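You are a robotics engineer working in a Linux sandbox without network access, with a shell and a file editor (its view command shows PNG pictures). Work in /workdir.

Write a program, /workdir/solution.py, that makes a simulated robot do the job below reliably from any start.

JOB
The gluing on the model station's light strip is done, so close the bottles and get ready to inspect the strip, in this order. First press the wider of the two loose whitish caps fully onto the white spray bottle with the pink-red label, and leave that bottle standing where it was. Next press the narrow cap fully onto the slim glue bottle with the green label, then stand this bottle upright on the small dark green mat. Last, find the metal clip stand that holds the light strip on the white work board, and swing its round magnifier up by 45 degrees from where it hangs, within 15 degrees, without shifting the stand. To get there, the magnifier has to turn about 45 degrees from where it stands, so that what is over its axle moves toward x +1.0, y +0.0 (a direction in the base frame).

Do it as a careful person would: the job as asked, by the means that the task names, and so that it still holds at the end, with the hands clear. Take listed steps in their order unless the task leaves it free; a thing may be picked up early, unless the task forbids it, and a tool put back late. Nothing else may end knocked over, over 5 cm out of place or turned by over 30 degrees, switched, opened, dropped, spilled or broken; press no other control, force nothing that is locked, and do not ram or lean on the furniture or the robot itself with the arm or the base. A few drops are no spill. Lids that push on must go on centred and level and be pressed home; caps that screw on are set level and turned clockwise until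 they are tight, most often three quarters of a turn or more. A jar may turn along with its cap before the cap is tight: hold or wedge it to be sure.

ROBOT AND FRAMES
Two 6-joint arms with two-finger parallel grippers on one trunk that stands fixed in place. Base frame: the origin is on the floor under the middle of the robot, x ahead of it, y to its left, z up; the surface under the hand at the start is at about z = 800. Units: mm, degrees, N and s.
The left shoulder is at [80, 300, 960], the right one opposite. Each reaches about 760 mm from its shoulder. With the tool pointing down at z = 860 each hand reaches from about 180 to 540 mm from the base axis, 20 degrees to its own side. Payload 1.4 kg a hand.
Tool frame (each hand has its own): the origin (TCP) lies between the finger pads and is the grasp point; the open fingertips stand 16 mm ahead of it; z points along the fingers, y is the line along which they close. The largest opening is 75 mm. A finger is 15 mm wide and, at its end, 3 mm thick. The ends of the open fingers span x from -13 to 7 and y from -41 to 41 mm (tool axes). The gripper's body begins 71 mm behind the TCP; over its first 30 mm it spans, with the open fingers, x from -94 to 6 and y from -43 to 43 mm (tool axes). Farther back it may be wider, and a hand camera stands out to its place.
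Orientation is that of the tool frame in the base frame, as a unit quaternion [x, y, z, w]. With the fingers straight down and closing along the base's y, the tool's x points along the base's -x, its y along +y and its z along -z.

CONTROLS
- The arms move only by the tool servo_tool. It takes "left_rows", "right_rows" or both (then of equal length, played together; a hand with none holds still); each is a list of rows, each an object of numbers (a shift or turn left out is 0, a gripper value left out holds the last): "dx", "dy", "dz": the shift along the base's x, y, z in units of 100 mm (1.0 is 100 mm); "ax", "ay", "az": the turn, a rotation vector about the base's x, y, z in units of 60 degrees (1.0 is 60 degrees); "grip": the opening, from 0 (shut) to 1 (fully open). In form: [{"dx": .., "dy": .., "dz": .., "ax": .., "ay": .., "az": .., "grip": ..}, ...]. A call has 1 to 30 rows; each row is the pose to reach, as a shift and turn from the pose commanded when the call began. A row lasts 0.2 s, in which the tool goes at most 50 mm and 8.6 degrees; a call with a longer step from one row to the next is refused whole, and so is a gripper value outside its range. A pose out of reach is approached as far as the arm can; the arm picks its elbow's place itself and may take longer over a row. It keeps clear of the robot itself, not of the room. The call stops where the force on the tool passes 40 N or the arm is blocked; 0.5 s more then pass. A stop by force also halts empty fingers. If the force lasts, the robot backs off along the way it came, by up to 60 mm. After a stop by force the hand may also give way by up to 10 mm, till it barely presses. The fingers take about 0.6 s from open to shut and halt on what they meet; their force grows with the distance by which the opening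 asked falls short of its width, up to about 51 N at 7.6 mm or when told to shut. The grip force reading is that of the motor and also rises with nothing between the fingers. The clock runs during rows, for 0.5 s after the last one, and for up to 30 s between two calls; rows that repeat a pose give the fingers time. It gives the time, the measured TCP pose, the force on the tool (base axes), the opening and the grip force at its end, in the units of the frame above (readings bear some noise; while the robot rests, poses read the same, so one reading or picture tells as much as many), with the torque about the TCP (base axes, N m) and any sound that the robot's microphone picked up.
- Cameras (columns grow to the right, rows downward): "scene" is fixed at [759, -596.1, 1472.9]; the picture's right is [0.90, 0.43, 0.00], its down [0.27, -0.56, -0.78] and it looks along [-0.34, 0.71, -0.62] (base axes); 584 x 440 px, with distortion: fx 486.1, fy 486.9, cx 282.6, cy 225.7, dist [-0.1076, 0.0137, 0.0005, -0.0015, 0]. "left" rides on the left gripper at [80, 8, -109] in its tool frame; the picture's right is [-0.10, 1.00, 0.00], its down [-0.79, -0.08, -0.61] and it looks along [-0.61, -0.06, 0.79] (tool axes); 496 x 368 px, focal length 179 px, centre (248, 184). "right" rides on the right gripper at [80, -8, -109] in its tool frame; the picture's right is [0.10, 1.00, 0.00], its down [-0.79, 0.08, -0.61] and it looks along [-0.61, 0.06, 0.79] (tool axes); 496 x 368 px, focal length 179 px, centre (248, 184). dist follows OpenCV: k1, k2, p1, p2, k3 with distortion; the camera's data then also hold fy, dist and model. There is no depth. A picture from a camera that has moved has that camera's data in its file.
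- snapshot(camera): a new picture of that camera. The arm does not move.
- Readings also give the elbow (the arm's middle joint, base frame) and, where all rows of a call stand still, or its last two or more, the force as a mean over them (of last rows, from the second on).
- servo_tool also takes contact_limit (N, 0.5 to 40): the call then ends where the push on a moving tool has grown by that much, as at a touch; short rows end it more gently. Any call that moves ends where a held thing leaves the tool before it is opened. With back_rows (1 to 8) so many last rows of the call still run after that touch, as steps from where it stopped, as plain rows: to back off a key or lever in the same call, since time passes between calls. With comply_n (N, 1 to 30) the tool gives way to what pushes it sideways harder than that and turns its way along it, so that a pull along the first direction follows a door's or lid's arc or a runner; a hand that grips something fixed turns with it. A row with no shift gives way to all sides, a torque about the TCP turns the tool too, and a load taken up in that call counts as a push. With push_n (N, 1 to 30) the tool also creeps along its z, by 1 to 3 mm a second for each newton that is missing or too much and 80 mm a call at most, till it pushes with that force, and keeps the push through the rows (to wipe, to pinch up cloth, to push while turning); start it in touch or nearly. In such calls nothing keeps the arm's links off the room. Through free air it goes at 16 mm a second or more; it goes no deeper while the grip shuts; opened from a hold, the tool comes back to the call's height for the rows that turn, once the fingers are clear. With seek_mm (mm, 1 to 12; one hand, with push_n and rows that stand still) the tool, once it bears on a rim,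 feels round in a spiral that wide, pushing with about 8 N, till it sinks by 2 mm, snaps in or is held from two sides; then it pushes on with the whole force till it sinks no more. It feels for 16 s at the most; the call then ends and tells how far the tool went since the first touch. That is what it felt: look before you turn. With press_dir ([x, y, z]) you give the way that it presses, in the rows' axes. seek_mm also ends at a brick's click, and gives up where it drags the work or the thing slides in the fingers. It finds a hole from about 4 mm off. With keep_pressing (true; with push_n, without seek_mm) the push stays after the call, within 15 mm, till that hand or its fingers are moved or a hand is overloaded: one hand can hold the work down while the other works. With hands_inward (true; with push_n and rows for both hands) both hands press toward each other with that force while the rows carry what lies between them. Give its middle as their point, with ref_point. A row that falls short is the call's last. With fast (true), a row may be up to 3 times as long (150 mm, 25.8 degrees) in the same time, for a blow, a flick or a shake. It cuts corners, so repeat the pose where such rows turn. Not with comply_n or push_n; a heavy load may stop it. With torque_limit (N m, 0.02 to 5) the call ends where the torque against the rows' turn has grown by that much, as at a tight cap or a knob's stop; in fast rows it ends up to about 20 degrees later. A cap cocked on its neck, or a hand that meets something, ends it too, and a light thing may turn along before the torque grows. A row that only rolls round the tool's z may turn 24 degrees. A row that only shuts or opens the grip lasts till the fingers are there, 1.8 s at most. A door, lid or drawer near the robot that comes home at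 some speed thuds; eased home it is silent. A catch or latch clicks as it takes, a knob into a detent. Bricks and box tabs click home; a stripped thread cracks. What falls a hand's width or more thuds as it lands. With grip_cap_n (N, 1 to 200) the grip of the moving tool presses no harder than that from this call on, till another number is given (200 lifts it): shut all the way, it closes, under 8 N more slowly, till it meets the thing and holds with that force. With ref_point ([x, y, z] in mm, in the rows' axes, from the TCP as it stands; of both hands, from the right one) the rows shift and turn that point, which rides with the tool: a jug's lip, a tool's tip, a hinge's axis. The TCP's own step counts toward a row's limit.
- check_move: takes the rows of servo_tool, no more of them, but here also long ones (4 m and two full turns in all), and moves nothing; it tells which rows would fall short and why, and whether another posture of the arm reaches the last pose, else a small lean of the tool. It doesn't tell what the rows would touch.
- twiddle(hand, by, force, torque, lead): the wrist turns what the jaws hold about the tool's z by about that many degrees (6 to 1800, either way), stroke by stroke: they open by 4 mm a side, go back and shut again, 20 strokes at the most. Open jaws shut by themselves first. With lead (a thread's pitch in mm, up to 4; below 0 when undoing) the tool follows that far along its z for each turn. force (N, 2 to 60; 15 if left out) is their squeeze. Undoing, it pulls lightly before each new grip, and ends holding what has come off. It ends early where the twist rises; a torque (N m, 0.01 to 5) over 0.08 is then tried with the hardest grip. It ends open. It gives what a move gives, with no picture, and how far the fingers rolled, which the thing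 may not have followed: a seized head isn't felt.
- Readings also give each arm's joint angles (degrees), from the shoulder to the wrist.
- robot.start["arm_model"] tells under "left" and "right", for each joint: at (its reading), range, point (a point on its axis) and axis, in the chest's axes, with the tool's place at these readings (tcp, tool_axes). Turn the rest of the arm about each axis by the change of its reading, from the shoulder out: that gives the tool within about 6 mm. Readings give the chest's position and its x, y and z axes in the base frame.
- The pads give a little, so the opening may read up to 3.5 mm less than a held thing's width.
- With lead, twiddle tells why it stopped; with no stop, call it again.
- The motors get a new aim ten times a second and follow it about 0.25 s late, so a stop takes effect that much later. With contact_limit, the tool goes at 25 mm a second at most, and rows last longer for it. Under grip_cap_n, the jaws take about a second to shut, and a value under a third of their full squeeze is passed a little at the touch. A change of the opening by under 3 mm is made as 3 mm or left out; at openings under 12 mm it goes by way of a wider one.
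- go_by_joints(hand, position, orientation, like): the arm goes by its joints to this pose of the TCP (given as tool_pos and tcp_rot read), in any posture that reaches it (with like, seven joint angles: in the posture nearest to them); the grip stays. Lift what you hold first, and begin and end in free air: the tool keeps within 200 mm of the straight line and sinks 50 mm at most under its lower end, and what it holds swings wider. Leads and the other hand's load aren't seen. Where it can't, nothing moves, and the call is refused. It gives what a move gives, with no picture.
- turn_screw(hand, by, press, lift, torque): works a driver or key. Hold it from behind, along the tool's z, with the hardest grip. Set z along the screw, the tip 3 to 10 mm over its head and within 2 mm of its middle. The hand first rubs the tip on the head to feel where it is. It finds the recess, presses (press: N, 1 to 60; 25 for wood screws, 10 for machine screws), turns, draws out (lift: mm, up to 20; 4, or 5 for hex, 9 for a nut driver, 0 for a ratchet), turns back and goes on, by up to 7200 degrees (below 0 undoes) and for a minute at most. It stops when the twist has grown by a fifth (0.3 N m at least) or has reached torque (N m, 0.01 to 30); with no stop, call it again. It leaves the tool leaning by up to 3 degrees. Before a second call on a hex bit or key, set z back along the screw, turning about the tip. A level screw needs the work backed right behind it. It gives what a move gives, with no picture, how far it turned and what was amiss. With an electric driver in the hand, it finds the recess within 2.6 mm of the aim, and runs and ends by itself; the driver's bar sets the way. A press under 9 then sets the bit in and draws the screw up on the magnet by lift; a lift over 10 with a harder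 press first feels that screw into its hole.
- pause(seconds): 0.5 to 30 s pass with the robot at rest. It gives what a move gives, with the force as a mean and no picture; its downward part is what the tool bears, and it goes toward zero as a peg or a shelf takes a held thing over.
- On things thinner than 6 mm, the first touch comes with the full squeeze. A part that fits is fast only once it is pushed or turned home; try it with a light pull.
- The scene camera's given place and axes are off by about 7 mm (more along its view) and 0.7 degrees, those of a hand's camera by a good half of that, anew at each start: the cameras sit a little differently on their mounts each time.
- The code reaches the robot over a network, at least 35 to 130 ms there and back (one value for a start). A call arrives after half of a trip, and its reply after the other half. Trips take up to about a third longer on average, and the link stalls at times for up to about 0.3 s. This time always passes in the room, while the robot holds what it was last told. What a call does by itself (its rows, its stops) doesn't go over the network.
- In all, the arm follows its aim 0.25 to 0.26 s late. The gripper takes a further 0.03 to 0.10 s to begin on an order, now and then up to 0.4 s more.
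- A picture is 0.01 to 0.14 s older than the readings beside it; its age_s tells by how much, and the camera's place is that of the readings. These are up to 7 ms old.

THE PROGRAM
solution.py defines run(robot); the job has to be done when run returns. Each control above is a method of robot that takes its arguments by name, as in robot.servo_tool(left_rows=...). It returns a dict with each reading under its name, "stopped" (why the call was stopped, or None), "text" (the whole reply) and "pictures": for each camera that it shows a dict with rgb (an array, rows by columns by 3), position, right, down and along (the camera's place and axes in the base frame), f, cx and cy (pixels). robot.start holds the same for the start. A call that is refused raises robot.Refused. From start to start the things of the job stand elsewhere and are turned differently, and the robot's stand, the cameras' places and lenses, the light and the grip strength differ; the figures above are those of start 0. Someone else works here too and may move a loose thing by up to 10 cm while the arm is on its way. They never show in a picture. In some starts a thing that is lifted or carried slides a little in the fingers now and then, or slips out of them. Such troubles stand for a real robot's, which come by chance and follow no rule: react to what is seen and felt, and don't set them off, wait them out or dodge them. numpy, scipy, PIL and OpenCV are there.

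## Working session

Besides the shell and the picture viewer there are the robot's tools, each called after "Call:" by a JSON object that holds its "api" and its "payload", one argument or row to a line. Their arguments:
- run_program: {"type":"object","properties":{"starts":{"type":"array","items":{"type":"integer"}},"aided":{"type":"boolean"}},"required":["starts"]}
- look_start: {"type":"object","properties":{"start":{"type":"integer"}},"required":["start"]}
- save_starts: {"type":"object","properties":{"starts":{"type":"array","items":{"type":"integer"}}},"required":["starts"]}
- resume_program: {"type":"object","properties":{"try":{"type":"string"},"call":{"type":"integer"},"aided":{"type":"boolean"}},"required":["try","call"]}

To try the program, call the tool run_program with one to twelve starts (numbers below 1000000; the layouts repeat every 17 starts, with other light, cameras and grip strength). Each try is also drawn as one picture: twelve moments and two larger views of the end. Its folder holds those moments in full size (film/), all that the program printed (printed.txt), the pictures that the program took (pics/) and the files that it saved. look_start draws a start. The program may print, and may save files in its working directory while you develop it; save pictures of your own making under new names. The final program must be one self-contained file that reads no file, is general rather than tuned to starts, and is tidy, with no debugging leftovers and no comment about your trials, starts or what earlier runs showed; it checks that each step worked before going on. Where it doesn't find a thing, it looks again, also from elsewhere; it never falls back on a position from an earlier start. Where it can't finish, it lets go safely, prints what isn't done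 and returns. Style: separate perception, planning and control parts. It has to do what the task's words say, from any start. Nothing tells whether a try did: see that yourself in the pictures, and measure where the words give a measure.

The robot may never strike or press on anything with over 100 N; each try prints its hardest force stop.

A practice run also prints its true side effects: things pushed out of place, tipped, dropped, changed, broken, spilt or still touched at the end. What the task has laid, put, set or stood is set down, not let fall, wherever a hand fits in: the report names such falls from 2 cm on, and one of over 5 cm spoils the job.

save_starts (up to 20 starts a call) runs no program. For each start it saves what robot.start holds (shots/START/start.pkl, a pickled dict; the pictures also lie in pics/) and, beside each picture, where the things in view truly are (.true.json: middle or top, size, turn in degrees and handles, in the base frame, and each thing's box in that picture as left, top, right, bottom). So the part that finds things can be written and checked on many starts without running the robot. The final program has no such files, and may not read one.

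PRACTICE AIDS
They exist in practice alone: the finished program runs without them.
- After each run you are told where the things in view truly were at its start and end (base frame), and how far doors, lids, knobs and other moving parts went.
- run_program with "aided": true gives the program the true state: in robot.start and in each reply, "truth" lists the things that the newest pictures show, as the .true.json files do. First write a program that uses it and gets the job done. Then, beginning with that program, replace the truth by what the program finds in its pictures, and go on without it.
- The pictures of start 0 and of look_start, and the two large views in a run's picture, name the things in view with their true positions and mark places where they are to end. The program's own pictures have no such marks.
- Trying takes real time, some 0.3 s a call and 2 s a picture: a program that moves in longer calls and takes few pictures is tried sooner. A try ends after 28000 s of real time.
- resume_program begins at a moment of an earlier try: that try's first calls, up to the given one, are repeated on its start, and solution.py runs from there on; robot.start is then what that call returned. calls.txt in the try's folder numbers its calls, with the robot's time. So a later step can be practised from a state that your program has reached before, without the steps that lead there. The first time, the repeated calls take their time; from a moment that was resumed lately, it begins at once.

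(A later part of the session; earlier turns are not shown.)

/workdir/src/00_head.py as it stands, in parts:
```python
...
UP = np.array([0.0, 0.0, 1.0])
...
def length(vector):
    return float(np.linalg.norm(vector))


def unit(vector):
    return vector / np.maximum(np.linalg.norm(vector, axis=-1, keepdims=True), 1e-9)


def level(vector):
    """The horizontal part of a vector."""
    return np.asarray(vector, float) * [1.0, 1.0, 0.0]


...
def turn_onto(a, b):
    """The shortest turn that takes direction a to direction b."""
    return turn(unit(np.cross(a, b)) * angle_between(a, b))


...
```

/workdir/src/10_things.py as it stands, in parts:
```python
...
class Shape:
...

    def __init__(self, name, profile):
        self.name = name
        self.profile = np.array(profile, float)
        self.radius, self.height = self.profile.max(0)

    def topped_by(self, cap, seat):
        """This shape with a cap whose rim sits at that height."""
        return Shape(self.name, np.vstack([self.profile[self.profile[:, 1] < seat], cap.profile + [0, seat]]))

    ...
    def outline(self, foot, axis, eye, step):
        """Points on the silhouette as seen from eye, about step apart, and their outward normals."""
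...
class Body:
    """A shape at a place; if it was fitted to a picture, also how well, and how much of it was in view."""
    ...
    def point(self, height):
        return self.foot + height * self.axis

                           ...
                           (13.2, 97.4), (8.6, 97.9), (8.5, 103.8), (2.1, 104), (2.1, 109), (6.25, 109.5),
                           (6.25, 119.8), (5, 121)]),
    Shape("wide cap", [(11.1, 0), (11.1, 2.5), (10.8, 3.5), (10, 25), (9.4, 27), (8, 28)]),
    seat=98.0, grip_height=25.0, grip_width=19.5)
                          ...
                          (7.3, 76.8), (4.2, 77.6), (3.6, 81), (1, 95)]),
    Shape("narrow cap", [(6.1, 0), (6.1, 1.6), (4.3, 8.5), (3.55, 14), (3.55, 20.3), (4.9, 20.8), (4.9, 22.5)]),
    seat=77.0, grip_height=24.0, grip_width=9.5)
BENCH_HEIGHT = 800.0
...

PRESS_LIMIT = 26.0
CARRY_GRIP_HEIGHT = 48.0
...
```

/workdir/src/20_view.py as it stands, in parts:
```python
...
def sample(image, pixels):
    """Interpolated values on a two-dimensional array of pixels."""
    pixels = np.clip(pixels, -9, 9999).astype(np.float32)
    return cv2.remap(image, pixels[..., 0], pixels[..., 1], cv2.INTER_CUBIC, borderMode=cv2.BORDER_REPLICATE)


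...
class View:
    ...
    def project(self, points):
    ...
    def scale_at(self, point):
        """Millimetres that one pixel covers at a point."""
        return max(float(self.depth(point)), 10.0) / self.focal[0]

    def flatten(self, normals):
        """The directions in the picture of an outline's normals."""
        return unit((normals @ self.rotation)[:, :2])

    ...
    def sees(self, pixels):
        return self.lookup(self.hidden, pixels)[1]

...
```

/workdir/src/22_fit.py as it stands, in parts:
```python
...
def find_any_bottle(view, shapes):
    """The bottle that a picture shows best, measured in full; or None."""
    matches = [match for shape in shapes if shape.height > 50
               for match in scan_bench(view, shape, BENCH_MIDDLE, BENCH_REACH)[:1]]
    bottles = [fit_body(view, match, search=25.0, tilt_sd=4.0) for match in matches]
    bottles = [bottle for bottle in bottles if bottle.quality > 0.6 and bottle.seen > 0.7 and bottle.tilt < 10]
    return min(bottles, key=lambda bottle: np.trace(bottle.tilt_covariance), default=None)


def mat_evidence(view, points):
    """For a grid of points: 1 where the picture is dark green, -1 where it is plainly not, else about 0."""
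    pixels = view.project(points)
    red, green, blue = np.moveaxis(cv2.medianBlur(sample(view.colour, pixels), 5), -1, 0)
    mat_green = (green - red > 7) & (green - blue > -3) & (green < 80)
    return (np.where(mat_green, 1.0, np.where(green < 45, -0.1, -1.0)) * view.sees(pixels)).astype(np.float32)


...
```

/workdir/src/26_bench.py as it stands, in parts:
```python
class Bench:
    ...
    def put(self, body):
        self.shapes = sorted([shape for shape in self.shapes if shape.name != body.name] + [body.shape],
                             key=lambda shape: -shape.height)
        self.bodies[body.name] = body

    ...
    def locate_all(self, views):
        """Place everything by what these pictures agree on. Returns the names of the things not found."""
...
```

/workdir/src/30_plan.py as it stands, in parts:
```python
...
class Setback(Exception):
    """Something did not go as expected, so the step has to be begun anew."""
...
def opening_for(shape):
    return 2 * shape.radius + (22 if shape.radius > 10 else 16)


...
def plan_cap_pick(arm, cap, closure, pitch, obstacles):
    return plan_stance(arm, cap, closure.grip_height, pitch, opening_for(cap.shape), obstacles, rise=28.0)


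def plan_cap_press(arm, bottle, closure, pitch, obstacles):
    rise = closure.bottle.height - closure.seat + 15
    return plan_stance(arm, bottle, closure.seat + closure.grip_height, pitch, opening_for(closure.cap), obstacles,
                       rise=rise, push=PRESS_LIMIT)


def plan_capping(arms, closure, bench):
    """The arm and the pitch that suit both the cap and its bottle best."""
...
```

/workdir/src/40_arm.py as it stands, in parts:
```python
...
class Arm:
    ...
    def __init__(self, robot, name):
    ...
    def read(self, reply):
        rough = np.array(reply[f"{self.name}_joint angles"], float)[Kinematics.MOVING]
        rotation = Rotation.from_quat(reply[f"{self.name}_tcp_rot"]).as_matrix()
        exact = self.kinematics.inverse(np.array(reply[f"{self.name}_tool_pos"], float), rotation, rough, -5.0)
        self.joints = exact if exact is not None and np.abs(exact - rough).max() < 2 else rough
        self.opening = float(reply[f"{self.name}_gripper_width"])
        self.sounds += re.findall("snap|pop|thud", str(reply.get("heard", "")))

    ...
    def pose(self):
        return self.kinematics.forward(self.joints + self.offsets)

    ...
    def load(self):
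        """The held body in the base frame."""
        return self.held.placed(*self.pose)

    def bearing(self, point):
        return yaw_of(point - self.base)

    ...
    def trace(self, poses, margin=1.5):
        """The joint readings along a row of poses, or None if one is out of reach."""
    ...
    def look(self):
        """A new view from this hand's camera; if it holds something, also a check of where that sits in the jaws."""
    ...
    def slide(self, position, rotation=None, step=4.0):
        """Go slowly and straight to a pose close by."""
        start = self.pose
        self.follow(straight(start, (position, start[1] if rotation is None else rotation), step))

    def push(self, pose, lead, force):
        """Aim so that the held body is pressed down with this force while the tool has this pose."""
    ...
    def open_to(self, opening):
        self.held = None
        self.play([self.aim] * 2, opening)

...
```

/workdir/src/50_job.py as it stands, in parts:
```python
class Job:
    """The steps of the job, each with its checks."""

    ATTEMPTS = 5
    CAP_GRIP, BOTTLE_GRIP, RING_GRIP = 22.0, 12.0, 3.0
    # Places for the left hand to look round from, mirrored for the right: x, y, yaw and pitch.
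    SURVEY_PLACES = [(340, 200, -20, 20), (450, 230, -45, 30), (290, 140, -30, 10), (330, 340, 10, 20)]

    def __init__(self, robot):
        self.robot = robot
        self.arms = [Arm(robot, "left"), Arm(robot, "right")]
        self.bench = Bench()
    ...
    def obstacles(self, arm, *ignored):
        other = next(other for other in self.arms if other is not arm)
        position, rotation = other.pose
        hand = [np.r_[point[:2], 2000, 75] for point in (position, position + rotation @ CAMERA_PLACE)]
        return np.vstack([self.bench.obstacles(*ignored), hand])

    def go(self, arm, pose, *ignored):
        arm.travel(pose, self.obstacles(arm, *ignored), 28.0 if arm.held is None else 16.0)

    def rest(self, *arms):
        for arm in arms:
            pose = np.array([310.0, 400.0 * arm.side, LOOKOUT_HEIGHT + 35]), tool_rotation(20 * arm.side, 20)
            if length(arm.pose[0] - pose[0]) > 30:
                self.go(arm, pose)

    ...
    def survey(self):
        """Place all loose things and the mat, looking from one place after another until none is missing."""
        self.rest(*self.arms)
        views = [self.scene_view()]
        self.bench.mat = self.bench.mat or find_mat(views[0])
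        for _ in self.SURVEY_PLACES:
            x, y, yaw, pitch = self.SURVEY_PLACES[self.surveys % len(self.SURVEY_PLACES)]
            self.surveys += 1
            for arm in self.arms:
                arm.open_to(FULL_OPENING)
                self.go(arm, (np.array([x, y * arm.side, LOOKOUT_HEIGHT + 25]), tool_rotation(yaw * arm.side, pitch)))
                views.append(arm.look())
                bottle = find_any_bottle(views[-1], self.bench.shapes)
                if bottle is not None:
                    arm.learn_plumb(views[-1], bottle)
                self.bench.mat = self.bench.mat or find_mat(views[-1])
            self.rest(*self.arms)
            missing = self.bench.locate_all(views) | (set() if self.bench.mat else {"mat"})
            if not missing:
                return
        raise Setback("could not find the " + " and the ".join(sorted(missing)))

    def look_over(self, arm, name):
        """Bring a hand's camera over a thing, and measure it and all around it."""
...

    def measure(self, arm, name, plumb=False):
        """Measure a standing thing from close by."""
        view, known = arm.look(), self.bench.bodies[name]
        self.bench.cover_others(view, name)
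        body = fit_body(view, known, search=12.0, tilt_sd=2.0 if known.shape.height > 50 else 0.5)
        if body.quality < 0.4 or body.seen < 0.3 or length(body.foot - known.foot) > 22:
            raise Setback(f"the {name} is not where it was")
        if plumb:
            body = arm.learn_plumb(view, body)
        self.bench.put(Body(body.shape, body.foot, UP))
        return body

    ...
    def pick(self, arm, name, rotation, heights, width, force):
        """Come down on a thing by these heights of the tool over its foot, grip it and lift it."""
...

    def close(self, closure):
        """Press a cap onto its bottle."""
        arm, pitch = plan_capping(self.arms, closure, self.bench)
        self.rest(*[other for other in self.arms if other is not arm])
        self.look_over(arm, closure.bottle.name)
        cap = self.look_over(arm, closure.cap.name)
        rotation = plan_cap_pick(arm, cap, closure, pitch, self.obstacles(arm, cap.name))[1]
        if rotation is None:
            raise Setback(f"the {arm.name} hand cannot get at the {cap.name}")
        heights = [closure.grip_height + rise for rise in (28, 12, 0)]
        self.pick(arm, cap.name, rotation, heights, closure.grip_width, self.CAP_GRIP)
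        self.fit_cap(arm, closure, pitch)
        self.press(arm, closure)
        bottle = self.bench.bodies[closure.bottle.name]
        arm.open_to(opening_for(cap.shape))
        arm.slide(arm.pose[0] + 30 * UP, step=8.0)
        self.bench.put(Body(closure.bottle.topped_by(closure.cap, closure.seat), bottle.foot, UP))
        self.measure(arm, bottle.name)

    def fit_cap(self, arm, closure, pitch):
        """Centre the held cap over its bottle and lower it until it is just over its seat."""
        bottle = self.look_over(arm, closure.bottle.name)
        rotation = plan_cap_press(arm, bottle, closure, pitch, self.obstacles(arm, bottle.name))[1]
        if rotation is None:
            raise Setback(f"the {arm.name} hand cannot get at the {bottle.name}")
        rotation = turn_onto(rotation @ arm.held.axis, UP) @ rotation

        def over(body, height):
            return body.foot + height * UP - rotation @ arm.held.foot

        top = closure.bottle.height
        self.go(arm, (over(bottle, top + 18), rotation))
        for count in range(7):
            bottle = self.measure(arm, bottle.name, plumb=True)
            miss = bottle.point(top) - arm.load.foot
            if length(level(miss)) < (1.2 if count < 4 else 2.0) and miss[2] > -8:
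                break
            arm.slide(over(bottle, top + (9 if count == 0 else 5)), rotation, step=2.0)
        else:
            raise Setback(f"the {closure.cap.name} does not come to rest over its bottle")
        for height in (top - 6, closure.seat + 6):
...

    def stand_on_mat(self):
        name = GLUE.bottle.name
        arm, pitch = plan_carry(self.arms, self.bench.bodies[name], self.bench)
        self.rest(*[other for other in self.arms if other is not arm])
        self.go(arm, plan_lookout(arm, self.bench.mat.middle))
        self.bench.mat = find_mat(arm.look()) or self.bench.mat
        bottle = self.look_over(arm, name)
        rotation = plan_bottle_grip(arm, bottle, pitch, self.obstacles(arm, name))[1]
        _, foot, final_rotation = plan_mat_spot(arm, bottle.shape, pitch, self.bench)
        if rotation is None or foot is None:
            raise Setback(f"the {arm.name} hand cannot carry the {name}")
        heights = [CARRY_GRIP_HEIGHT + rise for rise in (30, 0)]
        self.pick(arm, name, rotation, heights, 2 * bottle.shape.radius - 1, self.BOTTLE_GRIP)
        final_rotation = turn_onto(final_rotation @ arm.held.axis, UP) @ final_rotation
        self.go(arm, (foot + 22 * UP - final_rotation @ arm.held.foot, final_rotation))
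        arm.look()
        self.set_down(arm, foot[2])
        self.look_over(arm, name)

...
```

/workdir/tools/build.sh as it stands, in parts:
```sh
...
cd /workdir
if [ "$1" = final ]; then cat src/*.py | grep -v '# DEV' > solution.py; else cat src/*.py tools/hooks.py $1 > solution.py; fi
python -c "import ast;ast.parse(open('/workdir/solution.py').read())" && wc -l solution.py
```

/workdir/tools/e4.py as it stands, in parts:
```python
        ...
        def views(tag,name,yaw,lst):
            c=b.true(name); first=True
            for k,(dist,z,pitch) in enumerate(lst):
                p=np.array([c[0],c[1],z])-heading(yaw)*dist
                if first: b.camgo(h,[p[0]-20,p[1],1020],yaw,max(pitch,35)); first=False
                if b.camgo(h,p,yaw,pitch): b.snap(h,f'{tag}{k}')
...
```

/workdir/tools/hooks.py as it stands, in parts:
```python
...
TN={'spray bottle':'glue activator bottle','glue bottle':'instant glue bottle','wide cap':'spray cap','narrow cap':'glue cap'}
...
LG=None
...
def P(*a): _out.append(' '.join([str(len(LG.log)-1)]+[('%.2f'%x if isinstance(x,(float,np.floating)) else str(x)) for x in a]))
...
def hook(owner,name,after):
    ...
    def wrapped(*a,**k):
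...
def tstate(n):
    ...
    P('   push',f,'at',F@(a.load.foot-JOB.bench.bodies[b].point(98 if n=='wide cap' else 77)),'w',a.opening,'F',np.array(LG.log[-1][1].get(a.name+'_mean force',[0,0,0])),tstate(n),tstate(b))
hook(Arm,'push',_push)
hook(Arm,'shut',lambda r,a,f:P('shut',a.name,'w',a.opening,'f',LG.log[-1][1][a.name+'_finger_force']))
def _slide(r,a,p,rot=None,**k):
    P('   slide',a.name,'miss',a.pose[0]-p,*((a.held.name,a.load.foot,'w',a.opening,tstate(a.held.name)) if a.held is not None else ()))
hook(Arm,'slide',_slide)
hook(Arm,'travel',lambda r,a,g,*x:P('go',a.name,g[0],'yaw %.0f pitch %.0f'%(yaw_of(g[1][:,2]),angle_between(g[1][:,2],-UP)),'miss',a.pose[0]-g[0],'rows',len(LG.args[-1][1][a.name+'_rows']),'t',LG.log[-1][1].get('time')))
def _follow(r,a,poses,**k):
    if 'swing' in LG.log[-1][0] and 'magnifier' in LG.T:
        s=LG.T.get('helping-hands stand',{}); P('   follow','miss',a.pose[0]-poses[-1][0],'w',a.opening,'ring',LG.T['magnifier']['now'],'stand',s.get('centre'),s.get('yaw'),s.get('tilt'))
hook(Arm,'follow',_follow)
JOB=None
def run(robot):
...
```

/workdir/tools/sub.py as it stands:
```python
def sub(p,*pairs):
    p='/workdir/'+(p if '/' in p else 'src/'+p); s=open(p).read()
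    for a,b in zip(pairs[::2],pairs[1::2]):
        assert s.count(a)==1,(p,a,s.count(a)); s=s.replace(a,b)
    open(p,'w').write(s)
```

```bash
cd /workdir/tools && python - <<'E'
from sub import sub
import re
sub('10_things.py','def __init__(self, name, profile):','def __init__(self, name, profile, scale=1.0):','np.array(profile, float)\n','np.array(profile, float) * scale\n',
'(6.25, 119.8), (5, 121)]),','(6.25, 119.8), (5, 121)], 1.012),','(9.4, 27), (8, 28)]),','(9.4, 27), (8, 28)], 0.972),','(4.9, 22.5)]),','(4.9, 22.5)], 0.98),',
'PRESS_LIMIT = 26.0','PRESS_LIMIT = 30.0')
sub('22_fit.py','''    bottles = [bottle for bottle in bottles if bottle.quality > 0.6 and bottle.seen > 0.7 and bottle.tilt < 10]
''','''    bottles = [bottle for bottle in bottles if bottle.quality > 0.55 and bottle.seen > 0.7 and bottle.tilt < 10
               and abs(bottle.foot[2] - BENCH_HEIGHT) < 35]
''',
'''def mat_evidence(''','''def measure_cap_gap(view, bottle, closure):
    """How far above its seat the cap is on a bottle, and how well that matches the picture."""
    cap = Body(closure.cap, bottle.point(closure.seat), bottle.axis)
    points, normals = cap.shape.outline(cap.foot, cap.axis, view.position, view.scale_at(cap.middle))
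    upper = (points - cap.foot) @ cap.axis > 0.3 * cap.shape.height
    points, normals = points[upper], view.flatten(normals[upper])
    gaps = np.arange(-4.0, 28.0, 0.25)
    pixels = view.project(points + gaps[:, None, None] * cap.axis)
    scores = -((sample(view.slope, pixels) * normals).sum(-1) * view.sees(pixels)).mean(1)
    return float(gaps[scores.argmax()]), float(scores.max())


def mat_evidence(''')
p='/workdir/src/50_job.py'; s=open(p).read()
a=s.index('    def close(self, closure):'); b=s.index('    def stand_on_mat(self):')
s=s[:a]+'''    def close(self, closure):
        """Press a cap onto its bottle."""
        arm, pitch = plan_capping(self.arms, closure, self.bench)
        self.rest(*[other for other in self.arms if other is not arm])
        self.look_over(arm, closure.bottle.name)
        cap = self.look_over(arm, closure.cap.name)
        rotation = plan_cap_pick(arm, cap, closure, pitch, self.obstacles(arm, cap.name))[1]
        if rotation is None:
            raise Setback(f"the {arm.name} hand cannot get at the {cap.name}")
        heights = [closure.grip_height + rise for rise in (28, 12, 0)]
        self.pick(arm, cap.name, rotation, heights, closure.grip_width, self.CAP_GRIP)
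        bottle = self.look_over(arm, closure.bottle.name)
        rotation = plan_cap_press(arm, bottle, closure, pitch, self.obstacles(arm, bottle.name))[1]
        if rotation is None:
            raise Setback(f"the {arm.name} hand cannot get at the {bottle.name}")
        self.go(arm, arm.pose_for_load(bottle.point(closure.bottle.height + 18), rotation))
        for ahead in (0.0, 3.0, -3.0, 5.5, -5.5):
            try:
                if self.lower_cap(arm, closure, rotation, ahead) and self.press(arm, closure):
                    break
            except Setback:
                self.lift_cap(arm, closure)
                raise
            self.lift_cap(arm, closure)
        else:
            raise Setback(f"the {cap.name} does not go down on its bottle")
        arm.open_to(opening_for(cap.shape))
        arm.slide(arm.pose[0] + 30 * UP, step=8.0)
        view = arm.look()
        bottle = self.measure(arm, bottle.name, view)
        gap, score = measure_cap_gap(view, bottle, closure)
        self.bench.put(Body(closure.bottle.topped_by(closure.cap, closure.seat), bottle.foot, UP))

    def lower_cap(self, arm, closure, rotation, ahead):
        """Centre the held cap over its bottle, or that far ahead, and lower it. Tells whether its way was free."""
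        top, offset = closure.bottle.height, ahead * unit(level(rotation[:, 2]))
        for tolerance in (0.0, 1.2, 1.2, 1.5, 1.5, 2.0, 2.5):
            bottle = self.measure(arm, closure.bottle.name, plumb=True)
            miss = bottle.point(top) + offset - arm.load.foot
            if length(level(miss)) < tolerance and miss[2] > -9:
                break
            arm.slide(*arm.pose_for_load(bottle.foot + offset + (top + (5 if tolerance else 9)) * UP, rotation), step=2.0)
        else:
            raise Setback(f"the {closure.cap.name} does not come to rest over its bottle")
        for height in np.linspace(top - 1, closure.seat + 7, 1 + round((top - closure.seat - 8) / 4)):
            position, rotation = arm.pose_for_load(bottle.foot + offset + height * UP, rotation)
            arm.slide(position, rotation, step=2.0)
            if arm.pose[0][2] - position[2] > 5.5 or length(arm.pose[0] - position) > 7.5:
                return False
        return True

    def lift_cap(self, arm, closure):
        """Take the held cap straight up, clear of its bottle."""
        if arm.held is not None:
            bottle = self.bench.bodies[closure.bottle.name]
            arm.slide(*arm.pose_for_load(bottle.point(closure.bottle.height + 12), arm.pose[1]))

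    def press(self, arm, closure):
        """Press ever harder until the cap snaps home, then ease off. Tells whether the cap went down to its seat."""
        start, rotation = arm.pose
        seat = self.bench.bodies[closure.bottle.name].point(closure.seat)
        lead = np.clip(arm.aim - arm.joints, -arm.FRICTION_LAG, arm.FRICTION_LAG)
        arm.sounds.clear()
        for force in np.arange(2.0, PRESS_LIMIT + 1, 2.0):
            snapped = arm.sounds[-1:] == ["snap"]
            arm.push((level(start) + arm.pose[0][2] * UP, rotation), lead, force)
            down = arm.load.foot[2] - seat[2] < (8.0 if force < 6 else 4.5)
            if snapped or not down or length(level(arm.pose[0] - start)) > 9:
                break
        for force in np.arange(force - 4, 0, -4):
            arm.push((level(start) + arm.pose[0][2] * UP, rotation), 0.0, force)
        arm.push(arm.pose, 0.0, 0.0)
        return down or "snap" in arm.sounds

'''+s[b:]
open(p,'w').write(s)
sub('50_job.py','def measure(self, arm, name, plumb=False):','def measure(self, arm, name, view=None, plumb=False):',
'view, known = arm.look(), self.bench.bodies[name]','view, known = view or arm.look(), self.bench.bodies[name]',
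'''        final_rotation = turn_onto(final_rotation @ arm.held.axis, UP) @ final_rotation
        self.go(arm, (foot + 22 * UP - final_rotation @ arm.held.foot, final_rotation))
''','''        self.go(arm, arm.pose_for_load(foot + 22 * UP, final_rotation))
''','''            missing = self.bench.locate_all(views) |''','''            missing = self.bench.locate_all(views[:1] + views[1:][-4:]) |''',
'ATTEMPTS = 5','ATTEMPTS = 4')
sub('40_arm.py','''    def bearing(self, point):''','''    def pose_for_load(self, foot, rotation):
        """The pose, turned about like this, in which the held body stands upright on that foot."""
        rotation = turn_onto(rotation @ self.held.axis, UP) @ rotation
        return foot - rotation @ self.held.foot, rotation

    def bearing(self, point):''')
sub('tools/hooks.py',"hook(Arm,'push',_push)\n","""hook(Arm,'push',_push)
def _meas(r,j,a,name,*x,**k):
    if a.held is not None and a.held.name in('wide cap','narrow cap') and LG.T:
        u=unit(level(a.pose[1][:,2])); F=np.array([u,np.cross(UP,u),UP]); H={'wide cap':28,'narrow cap':22.6}[a.held.name]
        c=np.array(LG.T[TN[a.held.name]]['centre']); b=np.array(LG.T[TN[name]]['centre'])*[1,1,0]+[0,0,800]
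        e=F@((a.load.point(H/2)-r.foot)-(c-b)); P('ALIGN',a.held.name,'est-true',e,'est',F@(a.load.foot-r.point(r.shape.height)),'held',a.held.foot); LG.ev.append(('align',len(LG.log)-1,a.held.name,e,F,c-b))
hook(Job,'measure',_meas)
hook(globals(),'measure_cap_gap',lambda r,v,b,c:P('GAP',c.cap.name,'%.2f %.2f'%r,tstate(c.cap.name),tstate(c.bottle.name)))
hook(Job,'lower_cap',lambda r,j,a,c,ro,ah:P('LOWER',c.cap.name,ah,r))
hook(Job,'press',lambda r,j,a,c:P('PRESS',c.cap.name,r,a.sounds))
""")
E
cat > tr.sh <<'E'
#!/bin/bash
# usage: tr.sh run from to [regex]
f=$(ls -d /workdir/runs/$1*|head -1)/trace.txt
awk -v a=${2:-0} -v b=${3:-9999} '$1>=a && $1<=b' $f | grep -E "${4:-.}" | sed -E 's/  */ /g; s/\[ /[/g; s/\.0([],])/\1/g; s/ (close|survey|stand_on_mat|find_station|raise_magnifier)\/[a-z_\/]*$//' | cut -c1-170 | head -${5:-90}
E
chmod +x tr.sh; ./build.sh
```

```text
1538 solution.py
```

Call:
{"api": "run_program", "payload": {
  "starts": [0],
  "aided": true
}}

```text
start 0: the program ran to its end; ended at 292 s after 186 calls; force stops 0; side effects: none; picture: runs/016_start0/film.png
truly, at the start (base frame, mm): glue activator bottle middle [414.0, -14.0, 852.0], turned -167.0 degrees; instant glue bottle middle [475.0, 125.0, 847.0], turned 54.0 degrees; small craft mat middle [654.0, -22.0, 803.0], turned -90.0 degrees; magnifier middle [669.0, 135.0, 856.0], turned to -0.2 degrees (shut -5.0, open 95.0); glue cap middle [490.0, 230.0, 811.0], turned -90.0 degrees; spray cap middle [500.0, -110.0, 814.0], turned -90.0 degrees; activator spray button middle [414.0, -14.0, 915.0], slid to -0.0 (shut 0.0, open 5.0); notched model roof middle [670.0, 400.0, 810.0], turned -84.0 degrees; spare-clamp wing nut middle [739.0, 219.0, 863.0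], turned to -0.0 degrees (shut -180.0, open 90.0); model entrance steps middle [630.0, 560.0, 806.0], turned -86.0 degrees; magnifier wing nut middle [725.0, 131.0, 886.0], turned to 0.0 degrees (shut -180.0, open 90.0); model wall panel middle [510.0, -650.0, 801.0], turned -90.0 degrees; stand cross bar middle [750.0, 147.0, 876.0], turned to -0.0 degrees (shut -60.0, open 60.0); helping-hands stand middle [750.0, 136.0, 851.0], turned -91.0 degrees; green circuit board middle [725.0, 502.0, 801.0], turned -98.0 degrees; pliers handle middle [744.0, -114.0, 828.0], turned to 34.0 degrees (shut 0.0, open 50.0)
truly, at the end (base frame, mm): glue activator bottle middle [413.0, -15.0, 852.0], turned -167.0 degrees; instant glue bottle middle [475.0, 125.0, 847.0], turned 54.0 degrees; small craft mat middle [654.0, -22.0, 803.0], turned -90.0 degrees; magnifier middle [669.0, 135.0, 856.0], turned to -0.2 degrees (shut -5.0, open 95.0); glue cap middle [475.0, 125.0, 888.0], turned -104.0 degrees; model wall panel middle [510.0, -650.0, 801.0], turned -90.0 degrees; sponge middle [390.0, -730.0, 816.0]; notched model roof middle [670.0, 400.0, 810.0], turned -84.0 degrees; spray cap middle [413.0, -15.0, 912.0], turned -74.0 degrees; model entrance steps middle [630.0, 560.0, 806.0], turned -86.0 degrees
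truly, parts that move: magnifier turns from -5 (shut) to 95 (open) degrees: -0.2 at the start, -0.2 to -0.2 on the way, -0.2 at the end; activator spray button slides from 0 (shut) to 5 (open) mm: -0 at the start, -0 to -0 on the way, -0 at the end; spare-clamp wing nut turns from -180 (shut) to 90 (open) degrees: -0 at the start, -0 to -0 on the way, -0 at the end; magnifier wing nut turns from -180 (shut) to 90 (open) degrees: 0 at the start, 0 to 0 on the way, 0 at the end; stand cross bar turns from -60 (shut) to 60 (open) degrees: -0 at the start, -0 to -0 on the way, -0 at the end; pliers handle turns from 0 (shut) to 50 (open) degrees: 34 at the start, 34 to 34 on the way, 34 at the end; clip wing nut turns from -180 (shut) to 90 (open) degrees: 0 at the start, 0 to 0 on the way, 0 at the end; clip arm turns from -60 (shut) to 60 (open) degrees: -0 at the start, -0 to -0 on the way, -0 at the end
120 While trying to stand the glue bottle on the mat: the glue bottle is not where it was.
145 While trying to stand the glue bottle on the mat: the glue bottle is not where it was.
164 While trying to stand the glue bottle on the mat: the glue bottle is not where it was.
185 While trying to stand the glue bottle on the mat: the glue bottle is not where it was.
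185 Not done: stand the glue bottle on the mat; swing the magnifier up
```

```bash
cd /workdir && tools/tr.sh 016 30 999 'ALIGN|GAP|LOWER|PRESS|push|!!|PRINT|shut|swing|follow|ring|cpu|plan|mat' 100
```

```text
32 shut right w 19.60 f 20.00
38 ALIGN wide cap est-true [-0.5 -0.4 0.7] est [-0.8 -0. 17.2] held [10.6 -0.4 26.9]
40 ALIGN wide cap est-true [-0.4 -0.1 0.9] est [-2. -0.3 9.4] held [10.8 -0.4 26.8]
42 ALIGN wide cap est-true [-0.9 -0.3 0.6] est [-0.7 -0.4 4.2] held [10.7 -0.5 26.8]
47 LOWER wide cap 0.00 True
48 push 2.00 at [-0.4 -0.3 2. ] w 19.20 F [-1. -1.1 2.4] ([414, -13, 914], 1) ([414, -14, 852], 0)
49 push 4.00 at [0.9 -0.4 1.7] w 19.20 F [0.5 -0. 5.7] ([415, -12, 914], 1) ([414, -13, 852], 1)
50 push 6.00 at [0.2 -0.6 1.4] w 19.20 F [1.5 0.9 7.9] ([415, -13, 913], 1) ([414, -14, 852], 0)
51 push 8.00 at [-0.9 0.1 0.9] w 19.20 F [0.6 -0.3 9.3] ([414, -13, 913], 1) ([414, -14, 852], 0)
52 !! close/press/push heard snap stopped None
52 push 10.00 at [-1.3 -0.5 -0.2] w 19.20 F [-0.4 -1. 10.3] ([414, -14, 912], 1) ([414, -14, 852], 0)
53 push 12.00 at [-1.6 -0.7 -0.6] w 19.20 F [0.3 -0.2 14. ] ([414, -14, 912], 1) ([414, -14, 852], 0)
54 push 8.00 at [-1.1 -1.1 0. ] w 19.20 F [0.8 0.3 8.8] ([414, -14, 912], 1) ([414, -14, 852], 0)
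55 push 4.00 at [-0.6 -0.3 0.6] w 19.20 F [-1.3 -1.4 2.8] ([414, -14, 912], 1) ([414, -14, 852], 0)
56 push 0.00 at [-0.2 -0.8 1.3] w 19.20 F [-0.5 -0.5 -0. ] ([414, -14, 913], 1) ([414, -14, 852], 1)
56 PRESS wide cap True ['snap']
59 GAP wide cap 1.25 0.93 ([413, -15, 912], 0) ([413, -15, 852], 0)
59 plan capping left 30
72 shut left w 10.00 f 27.60
78 ALIGN narrow cap est-true [-7.2 -0.6 4.7] est [-3.7 2.1 20.4] held [9.1 0. 15.9]
80 ALIGN narrow cap est-true [-2.9 -0.1 2. ] est [4.1 0.4 5.7] held [7.3 -0.1 19.6]
82 ALIGN narrow cap est-true [-2.7 0.3 1. ] est [1.5 -0.3 2.7] held [7. -0.1 20.3]
84 ALIGN narrow cap est-true [-2.3 0.2 0.5] est [2.8 -0.1 2.2] held [6.6 -0.1 20.9]
86 ALIGN narrow cap est-true [-1.2 -0. 0.5] est [1.1 0.6 3.2] held [6.5 -0.1 21.1]
89 LOWER narrow cap 0.00 True
90 push 2.00 at [-3.8 -0.1 1.3] w 10.00 F [-3.4 0.8 1.1] ([474, 126, 889], 1) ([474, 126, 848], 0)
91 push 4.00 at [-1.6 0.2 0.6] w 10.00 F [2.6 -2. 6.2] ([476, 125, 889], 1) ([475, 125, 848], 1)
92 push 6.00 at [-2.3 -0. 0.1] w 10.00 F [-3.1 0.6 7.4] ([475, 125, 889], 1) ([474, 125, 848], 0)
93 push 8.00 at [-2.2 0. -0.3] w 10.00 F [0.3 -0.4 10. ] ([476, 125, 889], 1) ([475, 125, 848], 0)
94 !! close/press/push heard snap stopped None
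94 push 10.00 at [-3.3 -0. -1.6] w 10.00 F [-2.3 0.6 12.4] ([475, 125, 888], 1) ([475, 125, 848], 0)
95 push 12.00 at [-3.8 0.1 -2. ] w 10.00 F [-2.4 0.5 13.1] ([475, 125, 888], 1) ([475, 125, 847], 0)
96 push 8.00 at [-3.2 -0.7 -1.5] w 10.00 F [-2.8 0.9 8.9] ([475, 125, 888], 1) ([475, 125, 847], 0)
97 push 4.00 at [-2.2 -0.8 -0.8] w 10.00 F [-2.7 1.1 4.3] ([475, 125, 888], 1) ([475, 125, 848], 0)
98 push 0.00 at [-1.5 -0.9 0.2] w 10.00 F [-1.3 0.7 0.2] ([475, 125, 888], 1) ([475, 125, 848], 0)
98 PRESS narrow cap True ['snap']
101 GAP narrow cap -0.25 0.93 ([475, 125, 888], 0) ([475, 125, 847], 0)
101 plan carry left 50
103 mat (array([662., -14., 804.]), array([8., 8., 2.]), 0.0)
105 fit spray bottle [422.3 -10.6 797.6] err [9.3 4.4 -2.4] moved [1.8 -4. -2.4] tilt 0.6 q 0.86 seen 1.00 d 231
105 fit glue bottle [478.7 132.4 800.4] err [3.7 7.4 0.4] moved [0.6 -0.1 0.4] tilt 0.7 q 0.90 seen 1.00 d 224
108 fit glue bottle [483.4 129.7 796.8] err [8.4 4.7 -3.2] moved [3. -3. -4.] tilt 0.4 q 0.67 seen 1.00 d 149
110 fit glue bottle [479.4 131.2 799.5] err [4.4 6.2 -0.5] moved [-4. 1.5 2.8] tilt 2.5 q 0.43 seen 0.80 d 141
112 fit glue bottle [477.9 130.9 800.4] err [2.9 5.9 0.4] moved [-1.5 -0.3 0.9] tilt 1.3 q 0.45 seen 0.80 d 141
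114 fit glue bottle [480.4 128.8 798.9] err [5.4 3.8 -1.1] moved [2.5 -2.1 -1.5] tilt 2.8 q 0.44 seen 0.83 d 149
116 fit glue bottle [475.9 130.5 801.2] err [0.9 5.5 1.2] moved [-4.5 1.8 2.3] tilt 1.1 q 0.41 seen 0.81 d 136
118 fit glue bottle [479.6 129.1 799.3] err [4.6 4.1 -0.7] moved [3.7 -1.5 -1.8] tilt 3.1 q 0.43 seen 0.83 d 151
120 fit glue bottle [490.4 123.6 793.4] err [15.4 -1.4 -6.6] moved [10.7 -5.5 -5.9] tilt 3.2 q 0.32 seen 0.92 d 154
120 PRINT While trying to stand the glue bottle on the mat: the glue bottle is not where it was.
130 plan carry left 50
132 mat (array([666., -14., 804.]), array([12., 8., 2.]), 0.0)
134 fit spray bottle [424.7 -9.8 797.2] err [11.7 5.2 -2.8] moved [2.2 -3.7 -2.8] tilt 0.7 q 0.84 seen 1.00 d 240
134 fit glue bottle [479.8 133.9 801.1] err [4.8 8.9 1.1] moved [-0. -0.2 1.1] tilt 1.2 q 0.91 seen 1.00 d 229
137 fit glue bottle [484.5 130.2 796.7] err [9.5 5.2 -3.3] moved [4.4 -4.4 -4.5] tilt 0.3 q 0.66 seen 1.00 d 148
139 fit glue bottle [478.6 130.6 799.3] err [3.6 5.6 -0.7] moved [-5.9 0.4 2.6] tilt 3.4 q 0.47 seen 0.80 d 139
141 fit glue bottle [480.4 129.8 798.8] err [5.4 4.8 -1.2] moved [1.8 -0.8 -0.5] tilt 3.8 q 0.42 seen 0.83 d 148
143 fit glue bottle [484.8 127.3 796.8] err [9.8 2.3 -3.2] moved [4.4 -2.5 -2. ] tilt 1.9 q 0.41 seen 0.87 d 146
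145 fit glue bottle [489.7 124.3 793.9] err [14.7 -0.7 -6.1] moved [4.9 -3. -3. ] tilt 3.4 q 0.35 seen 0.86 d 149
145 PRINT While trying to stand the glue bottle on the mat: the glue bottle is not where it was.
155 plan carry left 50
157 mat (array([662., -12., 804.]), array([8., 10., 2.]), 0.0)
159 fit spray bottle [424.6 -9.7 797.7] err [11.6 5.3 -2.3] moved [1.5 -3. -2.3] tilt 0.8 q 0.86 seen 1.00 d 243
159 fit glue bottle [480.5 133.4 801.7] err [5.5 8.4 1.7] moved [-0.2 0.1 1.7] tilt 1.4 q 0.90 seen 1.00 d 233
162 fit glue bottle [483.6 130.6 796.9] err [8.6 5.6 -3.1] moved [3.5 -3.2 -4.6] tilt 0.2 q 0.69 seen 1.00 d 148
164 fit glue bottle [485.3 127.1 795.7] err [10.3 2.1 -4.3] moved [1.7 -3.5 -1.2] tilt 1.4 q 0.39 seen 0.84 d 146
164 PRINT While trying to stand the glue bottle on the mat: the glue bottle is not where it was.
174 plan carry left 50
176 mat (array([662., -12., 804.]), array([8., 10., 2.]), 0.0)
178 fit spray bottle [422.4 -8.9 795.5] err [9.4 6.1 -4.5] moved [3.2 -5.6 -4.5] tilt 0.3 q 0.83 seen 1.00 d 247
178 fit glue bottle [477.9 134.7 800.5] err [2.9 9.7 0.5] moved [0. 0.2 0.5] tilt 1.0 q 0.90 seen 1.00 d 238
181 fit glue bottle [483.4 131.6 796.3] err [8.4 6.6 -3.7] moved [5.2 -3.4 -4.2] tilt 1.1 q 0.69 seen 1.00 d 152
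183 fit glue bottle [478.3 131.1 798.7] err [3.3 6.1 -1.3] moved [-5.1 -0.5 2.4] tilt 3.0 q 0.43 seen 0.80 d 141
185 fit glue bottle [485.8 126.6 806.1] err [10.8 1.6 6.1] moved [7.4 -4.4 7.4] tilt 0.5 q 0.27 seen 0.79 d 147
185 PRINT While trying to stand the glue bottle on the mat: the glue bottle is not where it was.
185 PRINT Not done: stand the glue bottle on the mat; swing the magnifier up
186 cpu 43.12 time 292.00
```

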